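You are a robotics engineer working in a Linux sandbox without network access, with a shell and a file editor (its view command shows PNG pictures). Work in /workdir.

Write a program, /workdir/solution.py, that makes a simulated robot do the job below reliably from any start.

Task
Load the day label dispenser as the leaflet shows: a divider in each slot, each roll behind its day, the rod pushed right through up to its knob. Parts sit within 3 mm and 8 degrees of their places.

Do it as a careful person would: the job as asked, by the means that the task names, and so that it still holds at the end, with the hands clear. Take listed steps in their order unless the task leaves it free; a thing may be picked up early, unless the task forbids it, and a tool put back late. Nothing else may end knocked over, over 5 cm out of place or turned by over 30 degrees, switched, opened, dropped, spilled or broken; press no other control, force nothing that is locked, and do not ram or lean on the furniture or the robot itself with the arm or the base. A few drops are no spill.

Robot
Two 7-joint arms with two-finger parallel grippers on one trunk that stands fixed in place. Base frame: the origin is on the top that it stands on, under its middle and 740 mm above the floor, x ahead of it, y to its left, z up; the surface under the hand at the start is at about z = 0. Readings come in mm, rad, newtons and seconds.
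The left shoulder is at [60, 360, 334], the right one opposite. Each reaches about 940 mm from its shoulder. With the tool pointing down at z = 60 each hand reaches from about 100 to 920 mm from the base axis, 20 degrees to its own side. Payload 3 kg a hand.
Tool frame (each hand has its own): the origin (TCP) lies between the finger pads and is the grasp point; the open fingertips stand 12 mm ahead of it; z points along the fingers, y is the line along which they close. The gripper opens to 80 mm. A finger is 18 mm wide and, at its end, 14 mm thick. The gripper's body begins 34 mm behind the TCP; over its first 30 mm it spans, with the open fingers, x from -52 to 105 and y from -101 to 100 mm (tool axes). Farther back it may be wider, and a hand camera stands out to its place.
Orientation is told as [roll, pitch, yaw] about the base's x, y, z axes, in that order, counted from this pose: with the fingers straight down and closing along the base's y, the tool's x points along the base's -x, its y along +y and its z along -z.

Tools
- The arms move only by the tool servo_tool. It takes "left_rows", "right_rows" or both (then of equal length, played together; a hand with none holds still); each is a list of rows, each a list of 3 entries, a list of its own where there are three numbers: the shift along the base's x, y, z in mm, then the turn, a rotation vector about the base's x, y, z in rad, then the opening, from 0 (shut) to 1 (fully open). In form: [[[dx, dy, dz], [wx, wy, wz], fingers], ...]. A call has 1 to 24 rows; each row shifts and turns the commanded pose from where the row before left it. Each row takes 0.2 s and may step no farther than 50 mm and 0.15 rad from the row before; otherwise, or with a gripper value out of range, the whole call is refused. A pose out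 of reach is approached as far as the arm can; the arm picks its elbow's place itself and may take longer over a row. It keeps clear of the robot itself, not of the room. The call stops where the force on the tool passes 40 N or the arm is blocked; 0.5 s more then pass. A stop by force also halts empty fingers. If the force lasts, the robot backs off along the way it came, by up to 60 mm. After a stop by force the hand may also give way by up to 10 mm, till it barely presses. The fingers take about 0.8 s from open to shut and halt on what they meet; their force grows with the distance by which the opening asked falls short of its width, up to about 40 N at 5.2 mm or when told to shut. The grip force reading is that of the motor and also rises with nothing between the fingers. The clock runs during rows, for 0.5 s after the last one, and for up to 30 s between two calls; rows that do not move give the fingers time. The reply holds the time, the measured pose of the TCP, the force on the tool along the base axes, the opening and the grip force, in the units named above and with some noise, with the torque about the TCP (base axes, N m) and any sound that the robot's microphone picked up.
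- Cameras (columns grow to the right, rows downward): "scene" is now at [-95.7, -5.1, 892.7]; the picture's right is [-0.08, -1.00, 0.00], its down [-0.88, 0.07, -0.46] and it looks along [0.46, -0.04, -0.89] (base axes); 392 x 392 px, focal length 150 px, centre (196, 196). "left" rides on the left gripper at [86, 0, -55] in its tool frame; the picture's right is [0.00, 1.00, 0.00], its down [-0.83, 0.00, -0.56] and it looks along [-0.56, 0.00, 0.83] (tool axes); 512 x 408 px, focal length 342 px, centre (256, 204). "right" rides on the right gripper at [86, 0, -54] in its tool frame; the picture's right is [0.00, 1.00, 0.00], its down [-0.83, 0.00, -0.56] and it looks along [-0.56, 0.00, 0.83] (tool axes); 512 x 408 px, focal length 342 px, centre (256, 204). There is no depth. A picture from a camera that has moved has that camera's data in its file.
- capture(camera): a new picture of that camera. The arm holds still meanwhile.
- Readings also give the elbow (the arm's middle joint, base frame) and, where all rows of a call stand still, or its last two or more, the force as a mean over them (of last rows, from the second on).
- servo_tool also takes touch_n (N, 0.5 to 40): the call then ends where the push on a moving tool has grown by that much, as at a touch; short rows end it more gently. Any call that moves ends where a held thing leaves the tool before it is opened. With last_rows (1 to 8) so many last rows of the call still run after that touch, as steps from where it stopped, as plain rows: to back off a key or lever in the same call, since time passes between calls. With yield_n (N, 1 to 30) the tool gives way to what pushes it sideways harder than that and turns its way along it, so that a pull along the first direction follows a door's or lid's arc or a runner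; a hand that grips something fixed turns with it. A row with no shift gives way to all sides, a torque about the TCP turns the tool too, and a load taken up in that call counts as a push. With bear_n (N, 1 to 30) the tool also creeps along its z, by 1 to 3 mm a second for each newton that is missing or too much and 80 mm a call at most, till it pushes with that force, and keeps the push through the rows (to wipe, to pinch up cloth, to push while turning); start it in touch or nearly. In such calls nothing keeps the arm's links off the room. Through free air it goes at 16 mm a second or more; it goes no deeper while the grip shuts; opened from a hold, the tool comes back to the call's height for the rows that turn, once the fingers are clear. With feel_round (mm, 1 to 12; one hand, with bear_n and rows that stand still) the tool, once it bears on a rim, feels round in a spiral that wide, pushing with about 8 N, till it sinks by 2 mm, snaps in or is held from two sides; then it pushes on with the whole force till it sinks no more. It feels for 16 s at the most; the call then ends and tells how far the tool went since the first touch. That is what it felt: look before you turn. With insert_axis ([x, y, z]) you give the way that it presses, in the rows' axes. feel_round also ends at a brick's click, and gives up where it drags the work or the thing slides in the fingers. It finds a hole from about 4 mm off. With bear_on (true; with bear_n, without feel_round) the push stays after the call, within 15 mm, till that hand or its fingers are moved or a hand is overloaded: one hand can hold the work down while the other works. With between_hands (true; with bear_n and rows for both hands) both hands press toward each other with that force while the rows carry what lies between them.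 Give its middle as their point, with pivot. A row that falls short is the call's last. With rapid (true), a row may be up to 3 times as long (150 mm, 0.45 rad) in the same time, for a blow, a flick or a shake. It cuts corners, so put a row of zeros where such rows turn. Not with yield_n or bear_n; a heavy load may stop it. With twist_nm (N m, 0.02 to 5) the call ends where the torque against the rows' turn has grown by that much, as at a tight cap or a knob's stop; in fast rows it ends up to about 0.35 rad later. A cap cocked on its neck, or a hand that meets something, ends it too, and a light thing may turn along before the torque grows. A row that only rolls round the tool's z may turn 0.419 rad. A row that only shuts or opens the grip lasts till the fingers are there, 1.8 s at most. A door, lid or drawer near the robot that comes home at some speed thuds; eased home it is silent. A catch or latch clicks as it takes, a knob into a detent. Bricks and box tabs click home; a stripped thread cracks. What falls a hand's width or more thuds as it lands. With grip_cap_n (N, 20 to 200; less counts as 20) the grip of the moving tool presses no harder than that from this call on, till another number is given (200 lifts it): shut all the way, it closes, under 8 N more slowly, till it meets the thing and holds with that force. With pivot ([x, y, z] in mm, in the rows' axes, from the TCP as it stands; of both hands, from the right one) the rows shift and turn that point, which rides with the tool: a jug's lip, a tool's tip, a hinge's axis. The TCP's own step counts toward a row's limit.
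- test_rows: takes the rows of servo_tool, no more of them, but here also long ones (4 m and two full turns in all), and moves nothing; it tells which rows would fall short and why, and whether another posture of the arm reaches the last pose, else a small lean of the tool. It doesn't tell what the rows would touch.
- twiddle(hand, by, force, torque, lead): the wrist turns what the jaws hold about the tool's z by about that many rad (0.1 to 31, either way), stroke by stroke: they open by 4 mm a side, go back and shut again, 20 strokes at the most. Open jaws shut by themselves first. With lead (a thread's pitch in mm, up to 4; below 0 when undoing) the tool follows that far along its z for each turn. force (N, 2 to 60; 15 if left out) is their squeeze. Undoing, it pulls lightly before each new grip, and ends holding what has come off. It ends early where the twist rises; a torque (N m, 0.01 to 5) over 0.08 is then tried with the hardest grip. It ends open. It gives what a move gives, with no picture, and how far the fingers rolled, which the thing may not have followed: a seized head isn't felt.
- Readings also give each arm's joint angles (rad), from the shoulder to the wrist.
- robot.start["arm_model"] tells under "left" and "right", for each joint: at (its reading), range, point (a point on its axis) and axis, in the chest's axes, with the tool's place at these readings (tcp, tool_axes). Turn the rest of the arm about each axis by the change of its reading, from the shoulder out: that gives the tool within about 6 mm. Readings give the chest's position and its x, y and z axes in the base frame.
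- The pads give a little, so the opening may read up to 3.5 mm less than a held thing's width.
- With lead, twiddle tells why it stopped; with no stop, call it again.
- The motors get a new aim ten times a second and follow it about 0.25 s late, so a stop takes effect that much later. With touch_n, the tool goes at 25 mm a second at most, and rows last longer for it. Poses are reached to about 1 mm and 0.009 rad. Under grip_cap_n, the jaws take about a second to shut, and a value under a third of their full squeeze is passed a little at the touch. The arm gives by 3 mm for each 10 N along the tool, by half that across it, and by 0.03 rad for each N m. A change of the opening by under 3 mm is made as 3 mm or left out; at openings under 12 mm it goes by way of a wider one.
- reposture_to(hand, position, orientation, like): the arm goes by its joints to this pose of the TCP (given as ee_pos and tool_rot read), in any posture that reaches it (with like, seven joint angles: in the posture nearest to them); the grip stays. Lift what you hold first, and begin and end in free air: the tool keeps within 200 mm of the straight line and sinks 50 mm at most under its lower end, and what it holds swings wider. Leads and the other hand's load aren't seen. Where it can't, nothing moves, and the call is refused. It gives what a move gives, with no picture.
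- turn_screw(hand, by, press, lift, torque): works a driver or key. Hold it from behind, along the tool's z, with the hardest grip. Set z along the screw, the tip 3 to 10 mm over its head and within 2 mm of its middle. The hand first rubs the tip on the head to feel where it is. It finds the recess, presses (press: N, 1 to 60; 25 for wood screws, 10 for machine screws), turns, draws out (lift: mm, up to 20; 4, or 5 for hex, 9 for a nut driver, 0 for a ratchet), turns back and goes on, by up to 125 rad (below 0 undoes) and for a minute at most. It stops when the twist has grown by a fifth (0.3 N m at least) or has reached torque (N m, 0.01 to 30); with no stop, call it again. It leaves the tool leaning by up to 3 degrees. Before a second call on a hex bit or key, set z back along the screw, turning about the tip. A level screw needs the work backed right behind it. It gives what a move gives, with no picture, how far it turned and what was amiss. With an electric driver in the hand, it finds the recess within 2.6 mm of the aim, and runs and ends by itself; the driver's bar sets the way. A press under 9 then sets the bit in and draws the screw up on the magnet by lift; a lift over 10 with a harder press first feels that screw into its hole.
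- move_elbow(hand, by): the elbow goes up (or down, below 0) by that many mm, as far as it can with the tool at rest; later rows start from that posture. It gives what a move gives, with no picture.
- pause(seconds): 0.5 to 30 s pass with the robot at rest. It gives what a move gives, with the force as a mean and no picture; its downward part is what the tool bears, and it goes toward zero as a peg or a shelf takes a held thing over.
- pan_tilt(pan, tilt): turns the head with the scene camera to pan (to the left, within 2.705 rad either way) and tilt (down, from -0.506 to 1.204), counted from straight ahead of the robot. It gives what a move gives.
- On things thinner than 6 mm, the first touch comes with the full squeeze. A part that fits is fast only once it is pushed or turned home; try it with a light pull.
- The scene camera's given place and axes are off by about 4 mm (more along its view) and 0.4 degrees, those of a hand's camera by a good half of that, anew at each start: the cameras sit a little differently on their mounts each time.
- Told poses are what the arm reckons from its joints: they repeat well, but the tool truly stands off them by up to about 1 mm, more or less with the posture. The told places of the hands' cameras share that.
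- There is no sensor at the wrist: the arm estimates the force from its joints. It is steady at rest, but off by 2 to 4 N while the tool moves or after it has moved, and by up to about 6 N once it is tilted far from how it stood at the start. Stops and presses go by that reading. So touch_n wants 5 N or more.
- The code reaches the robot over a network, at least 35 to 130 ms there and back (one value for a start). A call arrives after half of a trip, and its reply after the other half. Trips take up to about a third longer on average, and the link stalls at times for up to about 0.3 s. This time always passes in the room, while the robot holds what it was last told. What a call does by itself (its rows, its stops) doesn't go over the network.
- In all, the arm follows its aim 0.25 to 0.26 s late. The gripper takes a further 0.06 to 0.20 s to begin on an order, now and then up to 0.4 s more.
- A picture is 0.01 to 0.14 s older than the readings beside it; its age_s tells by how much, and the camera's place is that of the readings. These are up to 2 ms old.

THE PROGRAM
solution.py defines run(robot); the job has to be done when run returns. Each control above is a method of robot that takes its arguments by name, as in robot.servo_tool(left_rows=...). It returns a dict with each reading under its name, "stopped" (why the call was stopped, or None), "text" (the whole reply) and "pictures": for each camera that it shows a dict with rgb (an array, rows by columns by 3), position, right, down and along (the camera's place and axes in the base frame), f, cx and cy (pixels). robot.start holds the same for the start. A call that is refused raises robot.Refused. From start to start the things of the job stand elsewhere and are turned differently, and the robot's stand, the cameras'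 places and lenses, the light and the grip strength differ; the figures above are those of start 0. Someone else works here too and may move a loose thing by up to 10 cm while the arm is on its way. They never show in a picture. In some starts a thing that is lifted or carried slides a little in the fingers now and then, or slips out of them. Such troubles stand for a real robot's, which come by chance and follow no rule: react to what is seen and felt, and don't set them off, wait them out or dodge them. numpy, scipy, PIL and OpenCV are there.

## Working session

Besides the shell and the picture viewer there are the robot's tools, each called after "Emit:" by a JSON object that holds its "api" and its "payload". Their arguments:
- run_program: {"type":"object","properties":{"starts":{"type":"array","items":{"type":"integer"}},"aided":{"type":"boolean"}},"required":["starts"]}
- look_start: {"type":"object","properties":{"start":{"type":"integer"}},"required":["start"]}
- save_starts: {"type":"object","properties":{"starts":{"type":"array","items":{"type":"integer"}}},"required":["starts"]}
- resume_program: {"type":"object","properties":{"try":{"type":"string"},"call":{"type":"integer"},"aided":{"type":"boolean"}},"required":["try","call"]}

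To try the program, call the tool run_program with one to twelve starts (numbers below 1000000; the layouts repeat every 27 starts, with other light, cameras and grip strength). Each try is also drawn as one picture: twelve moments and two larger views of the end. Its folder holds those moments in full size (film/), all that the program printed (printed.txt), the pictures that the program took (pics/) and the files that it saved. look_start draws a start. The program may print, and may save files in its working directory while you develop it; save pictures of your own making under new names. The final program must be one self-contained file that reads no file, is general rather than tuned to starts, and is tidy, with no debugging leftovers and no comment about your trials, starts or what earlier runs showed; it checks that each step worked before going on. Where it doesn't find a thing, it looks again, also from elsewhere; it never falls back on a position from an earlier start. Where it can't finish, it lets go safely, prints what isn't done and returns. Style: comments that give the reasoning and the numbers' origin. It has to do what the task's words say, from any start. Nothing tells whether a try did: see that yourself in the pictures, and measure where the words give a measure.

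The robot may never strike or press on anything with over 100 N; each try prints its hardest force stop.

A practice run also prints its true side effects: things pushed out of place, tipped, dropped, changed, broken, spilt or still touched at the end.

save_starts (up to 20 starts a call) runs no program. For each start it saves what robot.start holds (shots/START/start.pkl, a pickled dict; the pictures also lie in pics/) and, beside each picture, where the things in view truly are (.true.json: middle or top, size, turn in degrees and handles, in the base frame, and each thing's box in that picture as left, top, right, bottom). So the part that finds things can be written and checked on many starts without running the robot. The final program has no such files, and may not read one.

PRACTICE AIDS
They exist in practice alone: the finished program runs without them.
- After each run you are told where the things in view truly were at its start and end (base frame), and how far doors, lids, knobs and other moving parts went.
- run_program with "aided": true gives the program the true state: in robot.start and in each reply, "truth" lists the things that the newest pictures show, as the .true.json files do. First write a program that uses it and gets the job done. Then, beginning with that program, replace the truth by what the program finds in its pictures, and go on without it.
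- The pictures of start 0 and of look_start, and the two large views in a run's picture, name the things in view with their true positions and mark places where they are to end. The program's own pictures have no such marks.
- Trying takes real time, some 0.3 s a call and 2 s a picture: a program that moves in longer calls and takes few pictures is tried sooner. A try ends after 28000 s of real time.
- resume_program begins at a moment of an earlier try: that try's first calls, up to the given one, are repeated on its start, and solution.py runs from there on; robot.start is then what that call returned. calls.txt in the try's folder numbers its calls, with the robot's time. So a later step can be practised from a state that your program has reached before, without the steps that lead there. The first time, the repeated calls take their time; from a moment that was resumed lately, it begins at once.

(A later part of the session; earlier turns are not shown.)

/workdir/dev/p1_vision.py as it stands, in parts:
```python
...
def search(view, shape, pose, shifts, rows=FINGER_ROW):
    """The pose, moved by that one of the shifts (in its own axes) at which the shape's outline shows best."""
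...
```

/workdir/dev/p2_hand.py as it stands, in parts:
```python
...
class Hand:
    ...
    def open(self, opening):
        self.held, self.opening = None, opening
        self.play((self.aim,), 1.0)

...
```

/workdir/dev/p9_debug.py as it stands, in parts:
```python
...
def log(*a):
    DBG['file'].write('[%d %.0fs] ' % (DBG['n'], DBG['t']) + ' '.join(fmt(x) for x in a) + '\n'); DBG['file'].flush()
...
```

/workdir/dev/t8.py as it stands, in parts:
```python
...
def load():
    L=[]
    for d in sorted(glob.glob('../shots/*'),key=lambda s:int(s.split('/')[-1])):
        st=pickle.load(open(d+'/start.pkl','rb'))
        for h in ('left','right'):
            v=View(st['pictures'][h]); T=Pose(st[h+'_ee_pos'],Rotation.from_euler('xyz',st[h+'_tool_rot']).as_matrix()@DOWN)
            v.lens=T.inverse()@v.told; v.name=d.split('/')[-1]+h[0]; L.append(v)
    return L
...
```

```bash
cd /workdir; sed -n 1,370p dev/p3_job.py
```

```text
# ---------------------------------------------------------------- grips
class Grip:
    """A way to hold a part: the tool's pose in the part's frame, the width held and the opening to come with."""

    def __init__(self, kind, pose, width, opening, cost):
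        self.kind, self.pose, self.width, self.opening, self.cost = kind, pose, width, opening, cost


END_ON = np.c_[-Z, X, -Y]  # the fingers along a part's axis, the camera on the side of its foot

# By its faces a divider is held between hole and top, and a roll on the wall between core and rim.
# By its tread a roll can be set right down in its bay. A part that lies flat can only be taken
# end-on, and the other hand then takes it over by its faces.
DIVIDER_GRIPS = [Grip("faces", tool((0, 0, 12), LEAN), 3, 16, 0), Grip("faces", tool((0, 0, 12), 0.3), 3, 16, 0),
                 Grip("faces", tool((0, 0, 12), 0.0), 3, 16, 1),
                 *(Grip("end-on", Pose((0, 8, -28), END_ON @ turn(Y * lean)), 2 * DIVIDER_HALF, OPEN, 4 + 3 * abs(lean))
                   for lean in (0.0, 0.3, -0.3))]
ROLL_GRIPS = [Grip("faces", tool((0, 0, 24)), 2 * ROLL_HALF, 42, 0),
              Grip("tread", tool((0, 0, 5), 0.0, np.pi / 2), 2 * ROLL_RADIUS, 68, 1.5),
              Grip("tread", tool((0, 0, 0), 0.35, np.pi / 2) @ Pose((0, 0, -6)), 2 * ROLL_RADIUS, 68, 2.5),
              *(Grip("end-on", Pose((0, 9, 0), END_ON @ turn(Y * lean)), 2 * ROLL_RADIUS, 68, 4 + 3 * lean)
                for lean in (0.0, 0.3))]
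ROD_GAP = 18.0  # between the rod's tip and the wall while it is lined up


def grips_on(part, pose):
    """(grip, the part's pose as that grip has it) for all grips from above, the handiest first."""
    if part.spins > 1:
        top = unit(Z + 0.001 * X - pose.R[:, 1] * (pose.R[:, 1] @ (Z + 0.001 * X)))
        pose = Pose(pose.p, np.c_[np.cross(pose.R[:, 1], top), pose.R[:, 1], top])
    turned = [pose @ Pose(R=turn(Y * spin)) for spin in np.arange(part.spins) * 2 * np.pi / part.spins]
    options = [(grip, alike) for grip in (ROLL_GRIPS if part.spins > 1 else DIVIDER_GRIPS)
               for alike in turned + [each @ FLIP for each in turned] if (alike @ grip.pose).R[2, 2] < -0.55]
    usual = tool((0, 0, 0), LEAN)
    return sorted(options, key=lambda o: o[0].cost + np.linalg.norm(spin_between(o[1] @ o[0].pose, usual)))


def way_out(pose):
    """The steepest way up on which open fingers slide past what is between them."""
    closing = pose.R[:, 1]
    return unit(Z - closing * closing[2])


# ---------------------------------------------------------------- the job
class Job:
    def __init__(self, robot):
        readings = dict(robot.start)
        self.robot = robot
        self.hands = self.left, self.right = [Hand(robot, name, readings) for name in ("left", "right")]
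        self.hand = self.right  # the one that is at work
        self.dispenser, self.leaflet = None, skin(LEAFLET)
        self.divider, self.rolls = Divider(), [Roll(day) for day in range(7)]
        self.slots, self.bays, self.rod_home = [False] * 6, [False] * 7, False
        self.in_doubt = False  # something went wrong, so a part may be anywhere
        self.failed_grips = []

    # ---- getting about and finding the dispenser

    def other(self, hand):
        return self.left if hand is self.right else self.right

    def park(self, hand):
        place = tool((400, 470 * hand.side, 300), 0.45)
        if np.linalg.norm(hand.aim.p - place.p) > 5:
            hand.rise(150)
            hand.go(place)

    def use(self, hand):
        """Makes room for this hand. If its fingers didn't show well at the start, it calibrates its camera now."""
        self.park(self.other(hand))
        self.hand = hand
        for x in (320, 260, 390):
            if hand.mount is None:
                hand.open(OPEN)
                hand.mount = find_mount(hand.look_from(hand.eye_at((x, (x - 200) * hand.side, 430), 0.45)), hand.lens)
        if hand.mount is None:
            raise Trouble(f"the {hand.name} camera could not be calibrated")
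        return hand

    def survey(self, ys):
        """Pictures from high up, each of about 340 x 640 of the counter: its middle strip, the near, the far, and again."""
        for x, z, pitch, aside in ((320, 430, 0.45, 0), (300, 400, 0.75, 60), (400, 400, 0.35, -60), (280, 380, 0.4, -90)):
            for y in ys:
                hand = self.hand
                if hand.held is None and abs(y) > 150:
                    hand = self.use(self.left if y > 0 else self.right)
                hand.rise(150)
                place = hand.eye_at((x, y + aside, z), pitch)
                if hand.reaches(place):
                    yield hand.look_from(place)

    def seek_dispenser(self):
        for view in self.survey((-60, 140, -140)):
            found = find_dispenser(view)
            if found is not None:
                self.dispenser = upright(found.p * (1, 1, 0), found.yaw)
                return
        raise Trouble("the dispenser is nowhere to be seen")

    def sight_dispenser(self, view):
        """Measures the dispenser anew. Its height is left free, which takes up what is wrong in the arm's own pose."""
        pose, share = fit([view], label_shape, self.dispenser, (5, 5, 5, 0, 0, 0.1))
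        if share < 0.7:
            pose = find_dispenser(view)
        if pose is not None:
            self.dispenser = view.dispenser = pose
        log("dispenser", pose, share)
        return pose is not None

    def hover(self, hand, place):
        """Brings the hand to place(), which hangs on where the dispenser is, and gives a picture from there."""
        for _ in range(4):
            view = hand.look_from(place())
            if not self.sight_dispenser(view):
                self.seek_dispenser()
            elif np.linalg.norm(place().p - hand.aim.p) < 10:
                return view
        raise Trouble("the dispenser doesn't stay in sight")

    def look_down(self, y):
        """A close picture of the dispenser from over this place on the rod's line."""
        hand = self.hand
        return self.hover(hand, lambda: hand.eye_at(self.dispenser((-8, y, 215)), LEAN, self.dispenser.yaw))

    def align(self, views):
        """Makes pictures agree on where the dispenser is, which takes out the arm's own errors between them."""
        for view in views:
            view.camera = self.dispenser @ view.dispenser.inverse() @ view.camera
            view.dispenser = self.dispenser
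        return views

    def slot(self, k):
        return self.dispenser @ Pose((0, (2.5 - k) * PITCH, DIVIDER_SEAT))

    def bay(self, day):
        return self.dispenser @ Pose((0, (3 - day) * PITCH, ROLL_SEAT))

    def on_dispenser(self, point):
        return (np.abs(self.dispenser.inverse()(point)[:2] - (-9, 0)) < (58, 135)).all()

    def loaded(self):
        """(part, pose) of all that is in its place."""
        return ([(self.divider, self.slot(k)) for k in range(6) if self.slots[k]]
                + [(roll, self.bay(roll.day)) for roll in self.rolls if self.bays[roll.day]])

    # ---- taking dividers and rolls

    def obstacles(self, loose=()):
        """Points on all that a hand could hit: the leaflet, the dispenser, its load and the given loose parts."""
        return np.concatenate([self.leaflet] + [self.dispenser(skin(piece)) for piece in DISPENSER]
                              + [pose(skin(part.corners)) for part, pose in self.loaded() + list(loose)])

    def neighbours(self, views, target):
        """(part, pose) of the loose dividers and rolls in the views, but for the one at target."""
        kinds = [self.divider] * (not all(self.slots)) + [roll for roll in self.rolls if not self.bays[roll.day]]
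        return [(part, pose) for view in views for part in kinds for miss, pose, _ in part.find(view)
                if miss < 2.5 and not self.on_dispenser(pose.p)
                and np.linalg.norm(view.at_height(view.project(pose.p), target[2]) - target) > 20]

    def has_failed(self, at, turned=0.22):
        return any(np.linalg.norm(at.p - failed.p) < 15 and np.linalg.norm(spin_between(at, failed)) < turned
                   for _, failed in self.failed_grips)

    def inspect(self, hand, part, near):
        """The pose of the part near a point (None if there is none), and the two close pictures that tell it."""
        hand.rise()
        # Two views in line with a tray's rim could both take it for a fallen divider's edge.
        aside = np.array([20 * self.in_doubt, 45, 0])
        for pitch in (LEAN, 0.9, 0.25, 0.0):
            eyes = [hand.eye_on(np.r_[near[:2], 30], 205, pitch).shifted(side * aside) for side in (1, -1)]
            if all(clearance(eye, OPEN, self.leaflet) > 15 for eye in eyes) and hand.reaches(*eyes):
                views = [hand.look_from(eye) for eye in eyes]
                pose, share = part.measure(views, near)
                log("inspect", part.name, pose, share)
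                # The dispenser hides up to a third of a part that is in it.
                found = (pose and -8 < pose(part.corners)[:, 2].min() < 80
                         and share > (0.5 if self.on_dispenser(pose.p) else 0.58))
                return pose if found else None, views
        return None, []

    def fetch(self, part, home):
        """Finds a part that isn't in its place yet and takes it. home is how far left of the dispenser its tray is."""
        def is_loaded(point):
            return any(other is part and np.linalg.norm((pose.p - point)[:2]) < 12 for other, pose in self.loaded())

        dismissed, awkward = [], []
        zones = (0, home, -home) if self.in_doubt else (home, 0, -home)
        for count, view in enumerate(self.survey([self.dispenser.p[1] + zone for zone in zones])):
            # At first only clear matches count, and only those seen from above, where neighbours don't overlap.
            most, aside = (3.0, 150) if count < len(zones) else (4.5, 400)
            seen = [(miss, pose) for miss, pose, _ in part.find(view)
                    if miss < most and abs(pose.p[1] - view.camera.p[1]) < aside and pose.p[0] < LEAFLET[0, 0]]
            # What has fallen on the dispenser is in the way, and what stands is in the way of what lies.
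            seen.sort(key=lambda match: match[0] - 10 * (self.in_doubt and self.on_dispenser(match[1].p))
                      + 5 * (part is self.divider and match[1].R[2, 2] < 0.5))
            for _, guess in seen:
                if is_loaded(guess.p) or any(np.linalg.norm(guess.p - place) < 15 for place in dismissed):
                    continue
                first = self.left if guess.p[1] > self.dispenser.p[1] + 130 else self.right
                first = self.hand if abs(guess.p[1] - self.dispenser.p[1]) < 130 else first
                dismissed.append(guess.p)
                for hand in (first, self.other(first)):
                    pose, close = self.inspect(self.use(hand), part, guess.p)
                    if pose is None or is_loaded(pose.p):
                        break
                    if self.take(hand, part, pose, self.obstacles(self.neighbours([view] + close, pose.p))):
                        return
                else:
                    awkward.append(pose)
            if awkward and (self.on_dispenser(awkward[0].p) or count >= len(zones) - 1):
                raise Trouble(f"no hand can get at the {part.name}")
        raise Trouble(f"the {part.name} is nowhere to be seen")

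    def take(self, hand, part, pose, obstacles):
        """Grips the part in the handiest way that is clear and in reach, and lifts it. False if there is no such way."""
        obstacles = obstacles[np.linalg.norm(obstacles - pose.p, axis=1) < 200]
        failures = [kind for kind, at in self.failed_grips if np.linalg.norm(at.p - pose.p) < 40]
        for low, high in ((3, np.inf), (-1, 3)):  # a tight way is still worth a try, as the hand goes by feel
            for grip, alike in sorted(grips_on(part, pose), key=lambda option: failures.count(option[0].kind)):
                at = alike @ grip.pose
                out = way_out(at)
                gap = min(clearance(at.shifted(out * back), grip.opening, obstacles) for back in (0, 15, 35))
                # Among fallen parts the hand goes by feel from higher up.
                approach = [hand.above(at.shifted(out * 55)), at.shifted(out * 55)] + [at.shifted(out * 32)] * (not self.in_doubt)
                if low < gap <= high and not self.has_failed(at) and hand.reaches(*approach, at):
                    log("take", hand.name, grip.kind, at, gap)
                    self.pick_up(hand, grip, alike, approach, 7.5 if grip.kind == "end-on" else 3)
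                    hand.go(at.shifted(out * 20), step=8)  # slowly out of its holder
                    hand.go(*approach[1::-1], step=30)
                    if grip.kind == "end-on":
                        self.hand_over(hand, part)
                    return True
        return False

    def pick_up(self, hand, grip, pose, approach, slack):
        """slack is how far short the fingers may come down on something and still be deep enough."""
        at = pose @ grip.pose
        self.failed_grips.append((grip.kind, at))  # until it has worked
        hand.grip, hand.opening = grip, grip.opening
        hand.go(*approach, step=30)
        left = hand.feel(at)
        log("felt", left)
        if left > slack or not hand.grasp(pose, grip.width):
            hand.open(grip.opening)
            hand.go(*approach[::-1], step=30)
            raise Trouble("the fingers missed the part")
        self.failed_grips.pop()

    def sight_held(self, hand, view, shape, spread):
        """Measures how the part sits in the fingers."""
        part, share = fit([view], shape, view.tool @ hand.held, spread, (8, 5, 3, 2, 2), rows=np.inf)
        log("held", (view.tool @ hand.held).inverse() @ part, share)
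        if share > 0.5:
            hand.held = view.tool.inverse() @ part

    def hand_over(self, giver, part):
        """Passes a part that is held end-on to the other hand. They meet as a V, at right angles to each other."""
        taker = self.other(giver)
        grip = DIVIDER_GRIPS[0] if part is self.divider else ROLL_GRIPS[0]
        giver.rise(175)
        view = giver.look_from(tool((360, 0, 175), -np.pi / 4, -giver.side * np.pi / 2))
        self.sight_held(giver, view, part.shape, (1, 2, 4, 0.05, 0.02 * (part.spins == 1), 0.02))
        pose = view.tool @ giver.held
        pose = pose if pose.R[0, 0] > 0 else pose @ FLIP  # the taker's camera toward the robot
        taker.open(OPEN)
        view = taker.look_from((pose @ grip.pose).shifted(pose.R[:, 2] * 60))
        seen, share = fit([view], part.shape, pose, (2, 3, 0, 0.03, 0, 0.03), (8, 5, 3, 2, 2), rows=np.inf)
        log("hand over", pose.inverse() @ seen, share)
        pose = seen if share > 0.4 else pose
        at = pose @ grip.pose
        taker.opening = grip.width + 14
        taker.go(at.shifted(pose.R[:, 2] * 30), step=10)
        if taker.feel(at) > 3 or not taker.grasp(pose, grip.width):
            taker.open(grip.opening)
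            taker.go(at.shifted(pose.R[:, 2] * 100))
            self.park(taker)
            raise Trouble("the other hand missed the part")
        taker.grip, self.hand = grip, taker
        giver.open(OPEN)
        giver.go(giver.aim @ Pose((0, 0, -60)), step=20)
        self.use(taker)

    # ---- dividers

    def insert_divider(self, hand, k):
        depth = SLOT_RIM + DIVIDER_FOOT - DIVIDER_SEAT

        def at(lift, back=0.0, aside=0.0, tip=0.0):
            """The tool pose with the divider's lower front corner this far from its seat, tipped about that corner."""
            corner = np.array([-DIVIDER_HALF, 0, -DIVIDER_FOOT])
            return hand.holding_at(self.slot(k) @ Pose(corner + (back, aside, lift), turn(-Y * tip)) @ Pose(-corner))

        def aim_from(lift):
            self.sight_held(hand, self.hover(hand, lambda: at(lift)), divider_shape, (2, 2, 0, 0, 0, 0.02))

        aim_from(depth + 51)  # its foot passes 10 over the end wall and the other dividers
        for attempt, aside in enumerate((0, 0, 0.9, -0.9, 0, 1.8, -1.8)):
            hand.go(at(depth + 15), step=20)
            if attempt:
                aim_from(depth + 15)
                # Corner first: it finds the slot with room to spare, and the slot's end then lines the divider up.
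                hand.go(at(depth + 9, 2.5, aside, 0.14))
                if hand.feel(at(depth - 6, 2.5, aside, 0.14)) > 3:
                    continue
                hand.play([at(depth - 6, -1.2, aside, tip) for tip in (0.14, 0.07, 0.0)], 2.0)
            left = hand.feel(at(-1.5, -0.3 * bool(attempt), aside), slack=3)
            log("divider in", k, attempt, left)
            if left < 11:  # the arm gives by 4; a divider that jams askew leaves 13, one on the rim 28
                hand.open(16)
                hand.go(hand.aim.shifted(Z * 30), step=15)
                return
        raise Trouble("the divider doesn't go into its slot")

    def check_slots(self, slots):
        """Notes which of these slots hold a divider. Seen from both sides, its lean can't pass for its height."""
        first, last = ((2.5 - k) * PITCH for k in (slots[0], slots[-1]))
        ys = np.linspace(min(first + 70, 140), max(last - 70, -110), 2 + len(slots) // 3)
        views = self.align([self.look_down(y) for y in ys])
        for k in slots:
            near = [view for view, y in zip(views, ys) if abs(y - (2.5 - k) * PITCH) < 110]
            pose, share = fit(near, seated_divider_shape, self.slot(k), (2, 1, 4, 0.03, 0.03, 0), (6, 4, 3, 2))
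            off = self.slot(k).inverse() @ pose
            log("slot", k, off, share)
            # Light against the dark dispenser, its top blurs outward and reads 1.5 high.
            self.slots[k] = share > 0.45 and np.linalg.norm(off.p - 1.5 * Z) < 2.0

    def load_divider(self):
        """Fills the first empty slot."""
        if self.hand.held is None and self.in_doubt:
            self.check_slots([k for k in range(6) if not self.slots[k]])
        if not all(self.slots):
            if self.hand.held is None:
                self.fetch(self.divider, -260)
            k = self.slots.index(False)
            self.insert_divider(self.hand, k)
            self.check_slots([k])
            if not self.slots[k]:
                raise Trouble("the divider doesn't sit in its slot")

    # ---- rolls

    def insert_roll(self, hand, roll):
        by_faces = hand.grip.kind == "faces"
        side = FLIP if not by_faces and hand is self.left else Pose()  # across the bay, the camera is outward

        def at(lift):
            return hand.holding_at(self.bay(roll.day) @ Pose(Z * lift, turn(Y * pitch)) @ side)

        for pitch in (0.1, 0.3, 0.5) if by_faces else (0.0, 0.12):
            if hand.reaches(at(65), at(10)):
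                break
        view = self.hover(hand, lambda: at(65))  # it passes 12 over the other rolls
        self.sight_held(hand, view, roll.shape, (2, 2, 5, 0, 0, 0) if by_faces else (1, 3, 4, 0.05, 0, 0))
        hand.go(at(56))
        # On its faces the fingers are wider than the bay, so they stop just over the dividers and it drops the rest.
        low = at(0).shifted(Z * (85 + self.dispenser.p[2] - at(0).p[2])) if by_faces else at(0)
        left = hand.feel(low)
        log("roll in", roll.day, pitch, left)
        if left > (10 if by_faces else 20):
            raise Trouble("the roll doesn't go into its bay")
        hand.open(hand.grip.width + 8)
        hand.go(hand.aim.shifted(Z * (20 if by_faces else 45)), step=15)

    def check_bay(self, roll):
        """Notes whether the roll is in its bay, and gives its pose in the bay's frame."""
        view = self.look_down((3 - roll.day) * PITCH)
        pose, share = fit([view], roll.shape, self.bay(roll.day), (3, 3, 0, 0, 0, 0.1), (6, 3, 2))
        off = self.bay(roll.day).inverse() @ pose
```

```bash
cd /workdir; sed -n 371,700p dev/p3_job.py
```

```text
        tread = cv2.convexHull(view.project(pose(roll.corners * (1, 0.8, 1))).astype(np.float32))[:, 0]
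        self.bays[roll.day] = share > 0.4 and np.linalg.norm(off.p) < 5 and roll.fills(view, tread)
        back = tread_middle(view, self.bay(roll.day))
        log("bay", roll.day, off, share, back, self.bays[roll.day])
        off.p[0] = off.p[0] if back is None else back
        return off

    def centre_roll(self, roll, off):
        """A roll has some 2.5 of play each way. Shutting the fingers on its tread sets it in the middle."""
        for hand in (self.hand, self.other(self.hand)):
            self.use(hand)
            grip = tool((0, 0, 5), 0.0, -hand.side * np.pi / 2)
            if hand.reaches(*(self.bay(roll.day).shifted(Z * lift) @ grip for lift in (70, 0))):
                break
        at = self.bay(roll.day) @ Pose((0, off.p[1], 0)) @ grip
        hand.opening = 66
        hand.go(at.shifted(Z * 70), at.shifted(Z * 35))
        if hand.feel(at) < 3:
            hand.open(0.0)
            hand.play([self.bay(roll.day) @ grip], 1.0)
            hand.open(62)
        hand.go(at.shifted(Z * 45), step=15)
        hand.rise()

    def load_roll(self, roll):
        if self.hand.held is None and self.in_doubt:
            self.check_bay(roll)
        if not self.bays[roll.day]:
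            if self.hand.held is None:
                self.fetch(roll, 290)
            self.insert_roll(self.hand, roll)
            self.check_bay(roll)
            if not self.bays[roll.day]:
                raise Trouble("the roll doesn't sit in its bay")

    def settle_rolls(self):
        """Comes last, as a roll creeps on for a while after it is let go, and again when the dispenser is nudged."""
        self.use(self.left).rise(150)
        for roll in self.rolls:
            for tries_left in (2, 1, 0):
                off = self.check_bay(roll)
                if not self.bays[roll.day]:
                    raise Trouble(f"the {roll.name} doesn't show in its bay")
                if np.hypot(off.p[0], 1.5 * off.p[1]) < 2.25 and abs(off.yaw) < 0.08 or not tries_left:
                    break
                self.centre_roll(roll, off)

    # ---- the rod

    def locate_rod(self, hand):
        yaws = np.radians(np.arange(0, 360, 0.5))
        for view in self.survey([self.dispenser.p[1] + zone for zone in (-330, 0)]):
            guesses = [rod_from_knob([view], view.at_height(middle(hull), 18), yaws, 0.0) for hull in knob_blobs(view)]
            for rod, score in sorted(guesses, key=lambda guess: -guess[1])[:2]:
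                log("rod guess", rod, score)
                if score < 3.5 or self.on_dispenser(rod((0, -SHAFT - KNOB / 2, 0))):
                    continue
                # Two pictures from either side of it give its height and slope.
                centre = rod((0, -SHAFT * 0.6, 0)) * (1, 1, 0)
                places = [hand.eye_at(centre + side * rod.R[:, 0] + Z * 420, 0.45) for side in (-70, 70)]
                if not self.use(hand).reaches(*places):
                    places = [hand.eye_at(centre + (60, side, 400), 0.6) for side in (-70, 70)]
                views = [hand.look_from(place) for place in places]
                pixels = [min(map(middle, knob_blobs(each)), default=None,
                              key=lambda pixel: np.linalg.norm(pixel - each.project(rod((0, -SHAFT, 0))))) for each in views]
                if any(pixel is None for pixel in pixels):
                    continue
                rod, score = rod_from_knob(views, meeting_point(views, pixels), rod.yaw + np.radians(np.arange(-12, 12, 0.3)),
                                           np.radians(np.arange(-25, 25, 0.6)))
                rod, share = fit(views, rod_shape, rod, (3, 3, 3, 0.02, 0, 0.02), (3, 2, 2))
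                log("rod", rod, score, share)
                if share > 0.45 and score > 3.5:
                    return rod_pose(rod((0, -SHAFT, 0)), rod.p)
        raise Trouble("the rod is nowhere to be seen")

    def rod_line(self, inside, roll):
        """The rod's pose with its tip this far inside the Sunday wall, rolled about itself."""
        return self.dispenser @ Pose((0, inside - WALL, HOLE), turn(Y * roll))

    def rod_grips(self, hand, rod, distances, slants):
        """(grip, approach) for the grips on the shaft that are clear and in reach.

        distances count from the tip; a slant is a lean away from the shoulder and one along the rod.
        """
        obstacles = self.obstacles()
        for distance, (lean, pitch), sense in itertools.product(distances, slants, (1, -1)):
            at = rod @ tool((0, -distance, 0), pitch, sense * np.pi / 2)
            at = Pose(at.p, turn(np.cross(Z, unit(at.p - hand.shoulder)) * lean) @ at.R)
            at = at.shifted(Z * max(0.0, 13.5 - at.p[2]))  # the fingertips reach 12 past the grasp point
            approach = [hand.above(at.shifted(Z * 30)), at.shifted(Z * 30)]
            if not self.has_failed(at, np.inf) and clearance(at, 26, obstacles) > 0 and hand.reaches(*approach, at):
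                yield Grip("shaft", rod.inverse() @ at, 2 * SHAFT_RADIUS, 26, 0), approach

    def lifting_rod(self, hand, at, rod):
        """The way up for a hand that holds the rod. If its tip is in the wall's hole, it is drawn out first."""
        tip = self.dispenser.inverse()(rod.p)
        caught = max(tip[1] + WALL + 15, 0) if self.on_dispenser(rod.p) and 35 < tip[2] < 56 else 0
        drawn = at.shifted(-rod.R[:, 1] * caught)
        return [drawn, drawn.shifted(Z * 30), hand.above(drawn)]

    def take_rod(self, hand, rod):
        """Picks the rod up and lines it up with the holes. Gives the wrist's roll there; None if the arm can't do it."""
        # It has to be fed in past its centre of mass, 141 from the tip, before it can be let go.
        for grip, approach in self.rod_grips(hand, rod, (172, 195, 218, 241), ((0.0, 0), (0.1, 0), (0.2, 0))):
            at = rod @ grip.pose
            lift = self.lifting_rod(hand, at, rod)
            for roll in (0.0, 0.2, 0.35, 0.45, 0.55, 0.62):
                # The line passes close to the shoulder; tested 6 nearer still, it leaves room for later corrections.
                feed = [(self.rod_line(inside, roll) @ grip.pose).shifted(-X * 6)
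                        for inside in np.linspace(-ROD_GAP, -grip.pose.p[1] - 20, 6)]
                # It is swung round where its tip stays short of the leaflet.
                place = np.array([365, feed[0].p[1] - 20, 125])
                carry = [Pose(place, at.R), Pose(place, feed[0].R), Pose((feed[0].p + place) / 2, feed[0].R),
                         feed[0].shifted(X * 6)]
                if hand.reaches(*approach, at, *lift, *carry, *feed):
                    log("rod plan", grip.pose, roll)
                    self.pick_up(hand, grip, rod, approach, 7.5)
                    hand.go(*lift[:2], step=10)
                    hand.go(lift[2], *carry, step=30)
                    return roll
        return None

    def shift_rod(self, hand, rod):
        """Takes a rod that lies badly by any part of its shaft, and lays it where there is room."""
        slants = ((0, 0.0), (0, 0.5), (0, -0.5), (0, 0.8), (0, -0.8))
        for grip, approach in self.rod_grips(hand, rod, (141, 115, 165, 90, 190, 65, 215, 40, 240), slants):
            log("rod shift", grip.pose)
            self.pick_up(hand, grip, rod, approach, 11)
            self.set_down(hand)
            self.failed_grips = []
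            return
        self.failed_grips = []
        raise Trouble("the rod lies out of reach")

    def watch_rod(self, eye, pitches):
        """A picture of the Sunday end by the free hand, from as near as the other arm leaves it room."""
        for (distance, roll), pitch in itertools.product(((270, -0.4), (320, -0.5), (370, -0.6)), pitches):
            def place():
                return eye.eye_on(self.dispenser((-15, -90, 40)), distance, pitch, self.dispenser.yaw, roll)
            if eye.reaches(place().shifted(-Y * 30), place()):  # with room to spare, as the other hand will come nearer
                return self.hover(eye, place)
        raise Trouble("the free hand can't get a view of the rod")

    def sight_rod(self, hand):
        """Measures the held rod against the dispenser with the other hand's camera, from above and from the front."""
        eye, reach = self.other(hand), -hand.grip.pose.p[1]
        views = self.align([self.watch_rod(eye, pitches) for pitches in ((LEAN, 0.7), (-0.1, 0.05, 0.2))])
        expected = hand.pose @ hand.held
        rod = rod_pose(expected((0, -SHAFT, 0)), expected.p)
        # It may have slid or tipped far between the pads; across them it is off only by the arms' own errors.
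        slide = unit(np.cross(rod.R[:, 1], hand.pose.R[:, 1]))
        near, far, across = grid((12, 2), (40, 1), (4, 1)).T[:, :, None]
        starts, ends = (point + amount * slide + across * hand.pose.R[:, 1]
                        for point, amount in ((rod((0, -reach, 0)), near), (rod.p, far)))
        best, _ = best_shaft(views, starts, ends)
        along = unit(ends[best] - starts[best])
        guess = rod_pose(starts[best] - along * (SHAFT - reach), starts[best] + along * reach)
        seen, share = fit(views, rod_shape, guess, (3, 1, 3, 0.02, 0, 0.02), (3, 2, 2))
        log("held rod", rod.inverse() @ guess, rod.inverse() @ seen, share)
        if share < 0.45:
            raise Trouble("the held rod doesn't show")
        hand.held = hand.pose.inverse() @ seen @ rod.inverse() @ expected

    def feed_rod(self, hand, roll):
        """Feeds the held rod in until the fingers are 20 from the wall, and lets go."""
        def at(inside):
            return hand.holding_at(self.rod_line(inside, roll))

        eye = self.other(hand)
        self.sight_rod(hand)
        for _ in range(4):
            hand.go(at(-ROD_GAP), rest=1)
            self.sight_rod(hand)
            hand.go(at(-8), step=10)
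            # The dispenser slides at about the force that counts as a touch, so see that it stayed put.
            before, left = self.dispenser, hand.feel(at(14), 8, tries=2)
            seen = self.sight_dispenser(eye.look())
            moved = np.linalg.norm((self.dispenser.p - before.p)[:2])
            log("rod in", left, moved)
            self.park(eye)
            if left < 4 and seen and moved < 3:
                left = hand.feel(at(-hand.grip.pose.p[1] - 20), 8)
                log("rod fed", left)
                if self.dispenser.inverse()((hand.pose @ hand.held).p)[1] + WALL > 145:
                    hand.open(22)
                    hand.go(hand.aim @ Pose((0, 0, -35)), step=20)
                    return
            if not hand.play([at(-ROD_GAP)], 10):
                hand.open(22)  # to lift it now would lift the dispenser
                break
            roll = min(roll + 0.15, 0.62)  # in case it was the arm's reach that ended the feed
        raise Trouble("the rod doesn't go in")

    def knob_gap(self):
        """How far the knob stands off the Sunday wall; None if it isn't on the line of the holes."""
        hand = self.use(self.right)
        hand.rise(150)
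        views = self.align([self.hover(hand, lambda: hand.eye_at(self.dispenser((x, -110, 280)), pitch, self.dispenser.yaw))
                            for x, pitch in ((-50, 0.4), (20, 0.65))])
        into = self.dispenser.inverse()
        for hulls in itertools.product(*map(knob_blobs, views)):
            x, y, z = into(meeting_point(views, [middle(hull) for hull in hulls]))
            # The wall may hide its inner end. Of its outer end the rounded upper edge shows, 10 over its axis.
            ends = [into(view.at_height(hull, HOLE + 10))[:, 1].min() for view, hull in zip(views, hulls)]
            if abs(x) < 6 and abs(z - HOLE) < 12 and -WALL - 130 < y < -WALL and np.ptp(ends) < 4:
                log("knob", -WALL - KNOB - np.array(ends), x, y, z)
                return -WALL - KNOB - np.mean(ends)
        return None

    def push_rod(self, gap):
        """Pushes on the knob's end with the side of the shut fingers, which are 18 wide."""
        hand = self.right

        def behind(distance, back=0.0):
            return self.dispenser @ tool((0, -WALL - KNOB - 9 - distance, HOLE), 0.0, np.pi / 2, roll) @ Pose(-Z * back)

        for roll in (0.0, 0.2, 0.4, 0.6, 0.8):
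            way = [hand.above(behind(gap + 12, 45)), behind(gap + 12, 45), behind(gap + 12)]
            if hand.reaches(*way, *(behind(distance).shifted(-X * 6) for distance in np.linspace(gap + 12, 0, 5))):
                break
        else:
            raise Trouble("the knob is out of reach")
        hand.opening = 0
        hand.go(*way[:2], step=30)
        if hand.feel(way[2]) < 5:
            left = hand.feel(behind(-2), 8)  # less than it takes to slide the dispenser
            log("rod pushed", roll, left)
        back = hand.aim.shifted(-self.dispenser.R[:, 1] * 10)
        hand.go(back, back @ Pose(-Z * 60), step=20)

    def load_rod(self):
        gap = self.knob_gap() if self.in_doubt else None
        if gap is None:
            hand = self.use(self.right)
            rod = self.locate_rod(hand)
            roll = self.take_rod(hand, rod)
            if roll is None:
                self.shift_rod(hand, rod)
                raise Trouble("the rod had to be laid elsewhere first")
            self.feed_rod(hand, roll)
            gap = self.knob_gap()
        for _ in range(3):
            if gap is None or gap < 1.5:
                break
            self.push_rod(gap)
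            gap = self.knob_gap()
        if gap is None or gap >= 1.5:
            raise Trouble("the rod isn't home")
        self.rod_home = True

    # ---- the whole job

    def set_down(self, hand):
        """Lowers what the hand holds until it rests, and lets go: the rod beside the dispenser, the rest before it."""
        if hand.grip.kind == "shaft":
            rod = hand.aim @ hand.held
            way = self.lifting_rod(hand, hand.aim, rod)
            if not hand.play(way[:1], 10):
                return hand.open(hand.grip.opening)  # it is stuck: to lift it would lift the dispenser
            hand.go(*way[1:], step=20)
            # Across the tray's rims, behind its holders, the fingers have room on both sides of it.
            places = [hand.holding_at(upright((412, self.dispenser.p[1] - 310, TRAVEL), yaw) @ Pose(Y * 141))
                      for yaw in (0.0, np.pi, rod.yaw)]
            hand.play([next((place for place in places if hand.reaches(place, place.shifted(Z * -115))), places[-1])], 30)
        else:
            hand.rise()
            hand.play([Pose(self.dispenser((-125, 0, TRAVEL)), hand.aim.R)], 30)
        hand.feel(Pose(hand.aim.p * (1, 1, 0), hand.aim.R), 6, tries=3)
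        hand.open(hand.grip.opening)

    def recover(self, let_go):
        """Gets the hands up and free after trouble. A divider or roll may stay in the hand for another try."""
        for hand in self.hands:
            with contextlib.suppress(Trouble, self.robot.Refused):
                if hand.held is not None and (let_go or hand.grip.kind in ("shaft", "end-on")):
                    self.set_down(hand)
            with contextlib.suppress(Trouble, self.robot.Refused):
                hand.rise()

    def attempt(self, step, *arguments):
        """Runs a step, and again after any trouble; it then begins by looking at how things stand."""
        patience = 12
        while patience > 0:
            try:
                step(*arguments)
                self.in_doubt, self.failed_grips = False, []
                return
            except (Trouble, self.robot.Refused) as trouble:
                print(f"Trouble: {trouble}.")
                log("TROUBLE", trouble)
                self.in_doubt = True
                patience -= 4 if isinstance(trouble, Bumped) else 1  # what is in the way shouldn't be hit over and over
                self.recover(let_go=patience % 3 == 0 or patience < 0)
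        raise Trouble("a step failed time after time")

    def do(self):
        for hand in self.hands:
            self.attempt(hand.rise, 350)  # over the leaflet, beside which they start
        for hand in self.hands:
            self.attempt(self.use, hand)
        self.attempt(self.seek_dispenser)
        while not all(self.slots):
            self.attempt(self.load_divider)
        for roll in self.rolls:
            if not self.bays[roll.day]:
                self.attempt(self.load_roll, roll)
        self.attempt(self.load_rod)
        self.attempt(self.settle_rolls)

    def undone(self):
        return ([f"divider {k + 1}" for k in range(6) if not self.slots[k]]
                + [roll.name for roll in self.rolls if not self.bays[roll.day]] + ["rod"] * (not self.rod_home))


def run(robot):
    job = Job(robot)
    try:
        job.do()
        print("The dispenser is loaded.")
    except Trouble as trouble:
        print(f"Giving up: {trouble}. Not in place: {', '.join(job.undone()) or 'a roll may be off centre'}.")
    for hand in job.hands:
        with contextlib.suppress(Trouble, robot.Refused):
            job.park(hand)
```

```bash
cd /workdir; ls runs | tail -45 | tr '\n' ' '; echo; cat dev/sum.py; grep TRUE runs/031_start124/log.txt; python - <<'E'
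import pickle,glob
f=sorted(glob.glob('runs/031_start124/v*.pkl'))[-1]
d=pickle.load(open(f,'rb'))
for t in d['truth'][:30]:
    if 'Mon' in t['name'] or 'mon' in t['name'] or 'dispenser' in t['name']: print(t)
E
```

```text
014_start9 015_start12 015_start2 015_start3 015_start7 016_start0 016_start1 016_start2 016_start4 016_start5 016_start8 017_start17 017_start18 018_start18 019_start17 020_start18 021_start18 022_start17 023_start11 023_start13 023_start19 023_start8 024_start0 024_start15 024_start21 025_start13 026_start11 027_start13 028_start11 029_start14 029_start2 029_start20 030_start10 030_start2 030_start7 031_start108 031_start109 031_start111 031_start113 031_start117 031_start120 031_start122 031_start124 031_start128 031_start130 
import sys,re,glob
import numpy as np
for d in sys.argv[1:]:
    L=open(d+'/log.txt').read().split('\n')
    print('==',d)
    for l in L:
        if re.search(r'TROUBLE|INJECTED|Traceback|Error|hand over|rod shift|passed its limit| take \w+ (tread|end-on)',l): print(' ',l[:140])
    worst=[];rod=None
    for l in L:
        m=re.search(r'TRUE (.*?) \[(.*?)\] (\S+) (\S+)',l)
        if not m: continue
        p=np.array(m[2].split(),float); n=m[1]
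        if 'label roll' in n: k='mon tue wed thu fri sat sun'.split().index(n[:3]); worst.append((n[:3],np.linalg.norm(p-(0,(3-k)*33,45))))
        elif 'divider' in n: worst.append(('div',np.linalg.norm([p[0],(p[1]%33)-16.5,p[2]-37])))
        elif 'rod' in n: worst.append(('rod',np.linalg.norm(p-(0,-7,44))))
    print('  end',L[-2][:12],' '.join('%s %.1f'%w for w in worst))
[495 608s]   TRUE day label dispenser [-8.9  0.  33. ] 0.00 0
[495 608s]   TRUE monday label roll [-2.7 99.8 45. ] 0.00 36
[495 608s]   TRUE tuesday label roll [-0.5 65.6 45. ] 180.00 18
[495 608s]   TRUE wednesday label roll [-3.2 31.7 45. ] 0.00 30
[495 608s]   TRUE thursday label roll [ 1.1 -0.5 45. ] 0.00 18
[495 608s]   TRUE friday label roll [ -0.6 -33.5  45. ] 0.00 23
[495 608s]   TRUE saturday label roll [ -0.3 -65.5  45. ] 0.00 20
[495 608s]   TRUE sunday label roll [  1.  -98.7  45. ] 0.00 27
[495 608s]   TRUE roll divider [-0.6 82.7 37. ] 0.00 0
[495 608s]   TRUE roll divider [-0.  16.6 37. ] 0.00 0
[495 608s]   TRUE roll divider [ -0.7 -16.4  37. ] 0.00 0
[495 608s]   TRUE roll divider [ -0.2 -82.6  37. ] 0.00 0
[495 608s]   TRUE roll divider [-0.3 49.6 37. ] 0.00 0
[495 608s]   TRUE roll divider [ -0.5 -49.5  37. ] 0.00 0
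[495 608s]   TRUE dispenser rod [-1.3 -7.4 44. ] 0.00 0
{'name': 'day label dispenser', 'centre': [373.0, -83.0, 33.0], 'size': [260.0, 107.0, 66.0], 'yaw': -87.0, 'tilt': 0, 'foot_top_z': [0.0, 66.0]}
{'name': 'monday label roll', 'centre': [374.0, 17.0, 45.0], 'size': [26.0, 53.0, 53.0], 'yaw': -87.0, 'tilt': 36, 'foot_top_z': [8.0, 82.0]}
{'name': 'dispenser rod', 'centre': [381.0, -90.0, 44.0], 'size': [282.0, 24.0, 24.0], 'yaw': -87.0, 'tilt': 0, 'foot_top_z': [32.0, 56.0]}
```

```bash
cd /workdir; cat > dev/t22.py <<'E'
import re,glob,numpy as np
R=[];D=[];ROD=[]
for f in sorted(glob.glob('runs/*/log.txt')):
    L=open(f).read().split('\n'); rr=[];dd=[];rod=None
    for l in L:
        m=re.search(r'TRUE (.*?) \[(.*?)\] (\S+) (\S+)',l)
        if not m: continue
        p=np.array(m[2].split(),float); n=m[1]
        if 'label roll' in n and abs(p[2]-45)<2 and abs(p[0])<6: k='mon tue wed thu fri sat sun'.split().index(n[:3]); rr.append((k,p[0],p[1]-(3-k)*33,p[2],float(m[4])))
        elif 'divider' in n and abs(p[2]-37)<2 and abs(p[0])<3: dd.append(p[0])
        elif 'rod' in n and abs(p[2]-44)<2: rod=p[0]
    if len(dd)>=4 and rr:
        print(f[5:-8].ljust(14),'div %.1f'%np.mean(dd),'rod',rod,' '.join('%5.1f/%-3d'%(r[1],r[4]) for r in rr))
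        R+=rr; D+=dd; ROD+=[rod] if rod is not None else []
R=np.array(R); print(np.mean(D),np.std(D),np.mean(ROD),np.std(ROD),len(R))
print(np.histogram(R[:,1],np.arange(-4,4.1,0.5)))
print(np.histogram(R[:,2],np.arange(-3,3.1,0.5)))
print(np.unique(R[:,4],return_counts=True))
E
python dev/t22.py
```

```text
012_start1     div -1.3 rod None   1.9/0  
012_start6     div -0.3 rod None   2.1/0  
013_start6     div -0.5 rod -1.9935   2.1/0     0.9/0     0.7/0     1.0/0     0.9/0     1.2/0     2.0/0  
014_start18    div -1.1 rod None   0.6/0     2.4/0  
014_start6     div -0.2 rod -0.7751  -0.4/4    -2.3/8    -2.4/13   -0.7/0    -0.1/0    -3.0/15    0.8/0  
014_start9     div -1.2 rod 0.2213  -4.0/10   -1.3/5     0.2/18    0.9/18    0.8/0    -2.0/18    0.9/0  
015_start12    div -0.5 rod None   2.4/0     1.1/0    -3.1/13   -1.6/38 
015_start2     div -1.1 rod None   2.2/8     1.8/0     0.5/0    -3.4/4  
015_start7     div -1.0 rod None  -3.3/18    0.1/0    -1.5/7     0.3/0    -2.4/15    1.2/0    -0.1/0  
016_start0     div -0.2 rod None   2.4/0     1.2/4     2.1/2  
016_start5     div -0.4 rod None  -0.8/18    1.5/0     1.0/3  
016_start8     div -0.5 rod None   0.7/0     0.9/0    -0.3/0  
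017_start18    div -0.4 rod None   2.6/22    2.4/23    1.3/18    1.1/36   -3.1/36    1.8/20    1.7/22 
018_start18    div -0.9 rod None   0.3/26    1.5/23    0.8/18    1.1/36   -2.7/36    0.7/21    0.9/18 
019_start17    div -0.5 rod None  -3.3/36    0.2/36    1.7/18    1.5/18    2.1/19    2.4/18    2.0/25 
020_start18    div -0.3 rod 0.8   2.4/23    1.2/18    1.1/36   -3.1/36    1.8/20    1.6/21 
021_start18    div -0.5 rod -0.1   2.4/23    1.2/18    1.1/36   -3.1/36    1.8/20    1.6/21    2.4/23    1.2/18    1.1/36   -3.1/36    1.8/20    1.6/21    1.4/23    1.2/18    1.1/36   -3.1/36    1.8/20    0.6/23   -2.6/20   -1.8/20   -1.9/36   -2.1/36   -0.2/16    0.6/16 
022_start17    div 0.1 rod 0.2  -2.3/36   -0.1/36    2.4/19    1.3/18    1.8/20    2.1/19    2.0/24 
023_start11    div -0.2 rod 0.0  -0.9/20    2.0/18    2.2/21   -1.0/36    1.2/6     2.1/41    1.2/18 
023_start13    div 0.1 rod 0.0   1.5/23   -1.0/20   -0.1/18   -0.4/20   -0.7/20   -1.9/20   -0.3/19 
023_start19    div -1.2 rod -0.5   1.4/18   -1.3/36    1.1/22    1.3/18    0.5/18    0.9/20   -1.8/19 
023_start8     div -0.9 rod -1.0   1.5/23    1.4/22   -1.5/36    1.3/18    0.9/15    1.4/18   -2.1/17 
024_start0     div -0.3 rod -0.1   0.6/18   -1.6/31   -0.8/20    1.1/18    1.9/18   -1.2/18   -0.3/20 
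024_start15    div -0.7 rod -0.6   1.7/18   -2.2/31   -0.0/20   -0.9/20   -1.8/20   -3.6/27    0.6/18 
024_start21    div -0.8 rod -0.6  -1.5/20    1.1/18   -2.5/35   -0.8/20   -0.3/18   -2.9/88   -0.2/23 
025_start13    div 0.3 rod None   0.2/18   -2.0/177   2.8/21    2.5/20   -1.3/126   2.2/22   -0.0/20 
027_start13    div -0.1 rod None   3.1/24    2.5/19    2.1/18    0.9/18    1.8/18    1.9/19   -0.3/19 
028_start11    div -0.5 rod 0.0   2.1/22    2.2/22    2.2/24   -2.0/18    2.1/18    1.0/18    1.2/23 
031_start109   div -0.4 rod 0.3   1.8/18   -1.1/20    1.1/23   -0.7/20    0.4/18    1.6/25   -0.3/18 
031_start111   div -0.8 rod -0.6  -0.2/20   -2.1/18   -1.6/20   -2.9/20    0.2/20   -0.8/35    2.0/23 
031_start113   div -0.4 rod 0.6   1.2/18    1.5/18    1.8/18    2.2/18    1.4/18   -0.3/36    2.0/18 
031_start117   div -0.8 rod 0.1   0.4/19   -0.1/18   -0.5/18    1.1/18    1.6/34    0.4/36    0.9/20 
031_start120   div -0.2 rod -0.1   0.6/20   -0.6/18   -0.8/20    1.1/18   -0.1/18   -2.2/20   -0.4/18 
031_start122   div -0.9 rod -0.8  -0.1/20   -1.7/20    0.8/72   -0.8/18   -0.3/18   -2.0/18   -0.6/18 
031_start124   div -0.4 rod -1.3  -2.7/36   -0.5/18   -3.2/30    1.1/18   -0.6/23   -0.3/20    1.0/27 
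031_start130   div -0.1 rod 0.3   1.7/18   -0.2/18   -0.1/20   -1.9/33    1.2/18   -0.6/25   -1.4/25 
-0.5215225806451613 0.6307939071272932 -0.2703318181818182 0.6373257882364715 233
(array([ 1, 10,  6, 10, 14,  9, 17, 26, 13, 24, 39, 29, 29,  4,  1,  0]), array([-4. , -3.5, -3. , -2.5, -2. , -1.5, -1. , -0.5,  0. ,  0.5,  1. ,
        1.5,  2. ,  2.5,  3. ,  3.5,  4. ]))
(array([ 0,  0,  0,  8, 17, 85, 45, 46, 12, 11,  5,  3]), array([-3. , -2.5, -2. , -1.5, -1. , -0.5,  0. ,  0.5,  1. ,  1.5,  2. ,
        2.5,  3. ]))
(array([  0.,   2.,   3.,   4.,   5.,   6.,   7.,   8.,  10.,  13.,  15.,
        16.,  17.,  18.,  19.,  20.,  21.,  22.,  23.,  24.,  25.,  26.,
        27.,  30.,  31.,  33.,  34.,  35.,  36.,  38.,  41.,  72.,  88.,
       126., 177.]), array([29,  1,  1,  3,  1,  1,  1,  2,  1,  2,  3,  2,  1, 65,  9, 37,  6,
        7, 14,  3,  4,  1,  2,  1,  2,  1,  1,  2, 24,  1,  1,  1,  1,  1,
        1]))
```

```bash
cd /workdir; cat dev/dbg.py; grep -n "Tuesday" -A4 runs/031_start124/log.txt | head -30; grep -n "take " runs/031_start1*/log.txt | grep -v "right faces" | awk '{print $1,$4,$5,$NF}' | tr '\n' ';' | cut -c1-3000
```

```text
import numpy as np, cv2
from PIL import Image
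def overlay(view,items,S=3,crop=None,raw=None):
    im=cv2.resize(np.clip(view.rgb,0,255).astype(np.uint8) if raw is None else raw,None,fx=S,fy=S,interpolation=cv2.INTER_CUBIC)
    allp=[]
    for shape,pose,rows in items:
        P,uv,n,w=view.outline(shape,pose,rows)
        if not len(P): continue
        off,h=view.steps(uv,n,w,2); allp.append(uv)
        for p,o,hh,nn in zip(uv,off,h,n):
            c=(0,255,0) if hh>4 and abs(o)<1 else (255,0,255) if hh>4 else (0,255,255)
            cv2.circle(im,tuple(np.round(((p+.5)*S-.5)*16).astype(int)),16,c,-1,cv2.LINE_AA,4)
    if crop and allp:
        a=np.concatenate(allp); c=(a.min(0)+a.max(0))/2*S; w,h=crop
        im=cv2.getRectSubPix(im,(w,h),(float(round(c[0]))+.5,float(round(c[1]))+.5))
    return im[::-1,::-1]
def sheet(ims,cols,out='/tmp/a.png'):
    h=max(i.shape[0] for i in ims);w=max(i.shape[1] for i in ims)
    W=np.zeros((h*((len(ims)+cols-1)//cols),w*cols,3),np.uint8)
    for k,i in enumerate(ims): W[k//cols*h:k//cols*h+i.shape[0],k%cols*w:k%cols*w+i.shape[1]]=i
    Image.fromarray(W).save(out)
import pickle
def loadv(f,mod,mount=None):
    d=pickle.load(open(f,'rb')); v=mod.View(d['pic'],mod.Pose(*d['mount']) if mount is None else mount); v.tool=mod.Pose(*d['tool']); v.d=d
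    v.held=None if d['held'] is None else mod.Pose(*d['held'])
    return v
76:[196 219s] inspect Tuesday roll <[233.79 185.69  32.05] [  0.     0.   179.95]> 0.96
77-[197 219s] take left tread <[235.09 185.69  36.88] [ 119.2  -119.29  -15.77]> 6.27
78-[199 226s] felt 1.83
79-[206 237s]    off left [ 2.   0.6 -0.4] [0.005 0.001 0.008]
80-[206 237s] dispenser <[381.   -81.85   0.17] [0.   0.   2.84]> 0.98
runs/031_start108/log.txt:217:[584 left faces 13.14;runs/031_start109/log.txt:72:[179 left faces 7.23;runs/031_start109/log.txt:80:[203 left faces 5.66;runs/031_start109/log.txt:111:[272 left faces 19.59;runs/031_start109/log.txt:119:[296 left faces 32.17;runs/031_start109/log.txt:128:[320 left faces 44.53;runs/031_start109/log.txt:136:[344 left faces 39.41;runs/031_start111/log.txt:75:[181 left faces 7.42;runs/031_start111/log.txt:83:[205 left tread 5.81;runs/031_start111/log.txt:93:[229 left faces 5.23;runs/031_start111/log.txt:101:[253 left faces 31.86;runs/031_start111/log.txt:109:[277 left faces 31.53;runs/031_start111/log.txt:117:[301 left faces 45.21;runs/031_start111/log.txt:125:[325 left faces 8.12;runs/031_start113/log.txt:79:[189 left faces 7.34;runs/031_start113/log.txt:87:[213 left tread 5.70;runs/031_start113/log.txt:122:[284 left faces 31.42;runs/031_start113/log.txt:130:[308 left faces 31.87;runs/031_start113/log.txt:138:[332 left faces 45.69;runs/031_start113/log.txt:147:[356 left faces 25.19;runs/031_start117/log.txt:76:[182 left faces 7.53;runs/031_start117/log.txt:84:[206 left tread 5.91;runs/031_start117/log.txt:117:[276 left faces 12.33;runs/031_start117/log.txt:126:[300 left faces 32.83;runs/031_start117/log.txt:135:[324 left faces 45.70;runs/031_start117/log.txt:143:[348 left faces 45.63;runs/031_start120/log.txt:73:[178 left faces 7.51;runs/031_start120/log.txt:81:[202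 left tread 4.97;runs/031_start120/log.txt:91:[227 left faces 6.36;runs/031_start120/log.txt:99:[251 left faces 17.33;runs/031_start120/log.txt:107:[275 left faces 32.98;runs/031_start120/log.txt:115:[299 left faces 45.51;runs/031_start120/log.txt:123:[323 left faces 38.61;runs/031_start122/log.txt:67:[172 left faces 7.62;runs/031_start122/log.txt:75:[196 left faces 7.01;runs/031_start122/log.txt:127:[306 left faces 33.76;runs/031_start122/log.txt:135:[330 left faces 33.63;runs/031_start122/log.txt:143:[354 left faces 46.86;runs/031_start122/log.txt:151:[378 left faces 15.54;runs/031_start124/log.txt:69:[173 left faces 7.46;runs/031_start124/log.txt:77:[197 left tread 6.27;runs/031_start124/log.txt:111:[267 left faces 12.36;runs/031_start124/log.txt:119:[291 left faces 31.95;runs/031_start124/log.txt:127:[315 left faces 45.97;runs/031_start124/log.txt:135:[339 left faces 45.14;runs/031_start128/log.txt:260:[817 left faces 8.16;runs/031_start130/log.txt:75:[184 left faces 7.38;runs/031_start130/log.txt:84:[208 left tread 5.29;runs/031_start130/log.txt:116:[278 left faces 18.71;runs/031_start130/log.txt:125:[302 left faces 32.81;runs/031_start130/log.txt:134:[326 left faces 45.91;runs/031_start130/log.txt:142:[350 left faces 37.26;
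```

```bash
cd /workdir; cat > dev/t23.py <<'E'
import re,glob,numpy as np
A=[]
for f in sorted(glob.glob('runs/0[23][1-9]*/log.txt')):
    L=open(f).read().split('\n'); rr={};dd=[];seen={}
    for l in L:
        m=re.search(r'\] bay (\d) <\[(.*?)\] \[(.*?)\]> (\S+) (\S+) (\S+)',l)
        if m: seen[int(m[1])]=(np.array(m[2].split(),float),m[5])
        m=re.search(r'TRUE (.*?) \[(.*?)\] (\S+) (\S+)',l)
        if not m: continue
        p=np.array(m[2].split(),float); n=m[1]
        if 'label roll' in n and abs(p[2]-45)<2 and abs(p[0])<6: k='mon tue wed thu fri sat sun'.split().index(n[:3]); rr[k]=(p[0],p[1]-(3-k)*33)
        elif 'divider' in n and abs(p[2]-37)<2 and abs(p[0])<3: dd.append((p[0],(p[1]%33)-16.5))
    if len(dd)>=4 and len(rr)==7 and 'rod pushed' in open(f).read():
        dd=np.mean(dd,0)
        for k in rr:
            if k in seen and seen[k][1]!='None': A.append((k,rr[k][0]-dd[0],float(seen[k][1]),seen[k][0][0],rr[k][1]-dd[1],seen[k][0][1]))
A=np.array(A); print(len(A))
for k in list(range(7))+[None]:
    B=A if k is None else A[A[:,0]==k]
    print(k,len(B),'tread-true %.2f %.2f  fit-true %.2f %.2f  y %.2f %.2f  true y %.2f %.2f'%(np.mean(B[:,2]-B[:,1]),np.std(B[:,2]-B[:,1]),np.mean(B[:,3]-B[:,1]),np.std(B[:,3]-B[:,1]),np.mean(B[:,5]-B[:,4]),np.std(B[:,5]-B[:,4]),np.mean(B[:,4]),np.std(B[:,4])))
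print(np.polyfit(A[:,1],A[:,2],1))
E
python dev/t23.py
```

```text
105
0 15 tread-true -0.21 0.59  fit-true -0.86 0.85  y -0.02 0.32  true y -0.05 0.48
1 15 tread-true -0.20 0.46  fit-true -0.12 1.18  y -0.08 0.43  true y 0.15 0.49
2 15 tread-true -0.13 0.35  fit-true -0.39 1.11  y 0.14 0.38  true y -0.21 0.51
3 15 tread-true -0.20 0.52  fit-true 0.00 1.39  y 0.03 0.42  true y -0.16 0.60
4 15 tread-true 0.05 0.37  fit-true -0.69 0.73  y 0.02 0.36  true y 0.11 0.34
5 15 tread-true 0.10 0.45  fit-true 0.26 1.43  y -0.03 0.38  true y -0.08 0.54
6 15 tread-true 0.17 0.64  fit-true -0.86 0.71  y -0.02 0.32  true y 0.15 0.55
None 105 tread-true -0.06 0.52  fit-true -0.38 1.17  y 0.01 0.38  true y -0.01 0.53
[ 0.91130768 -0.01780717]
```

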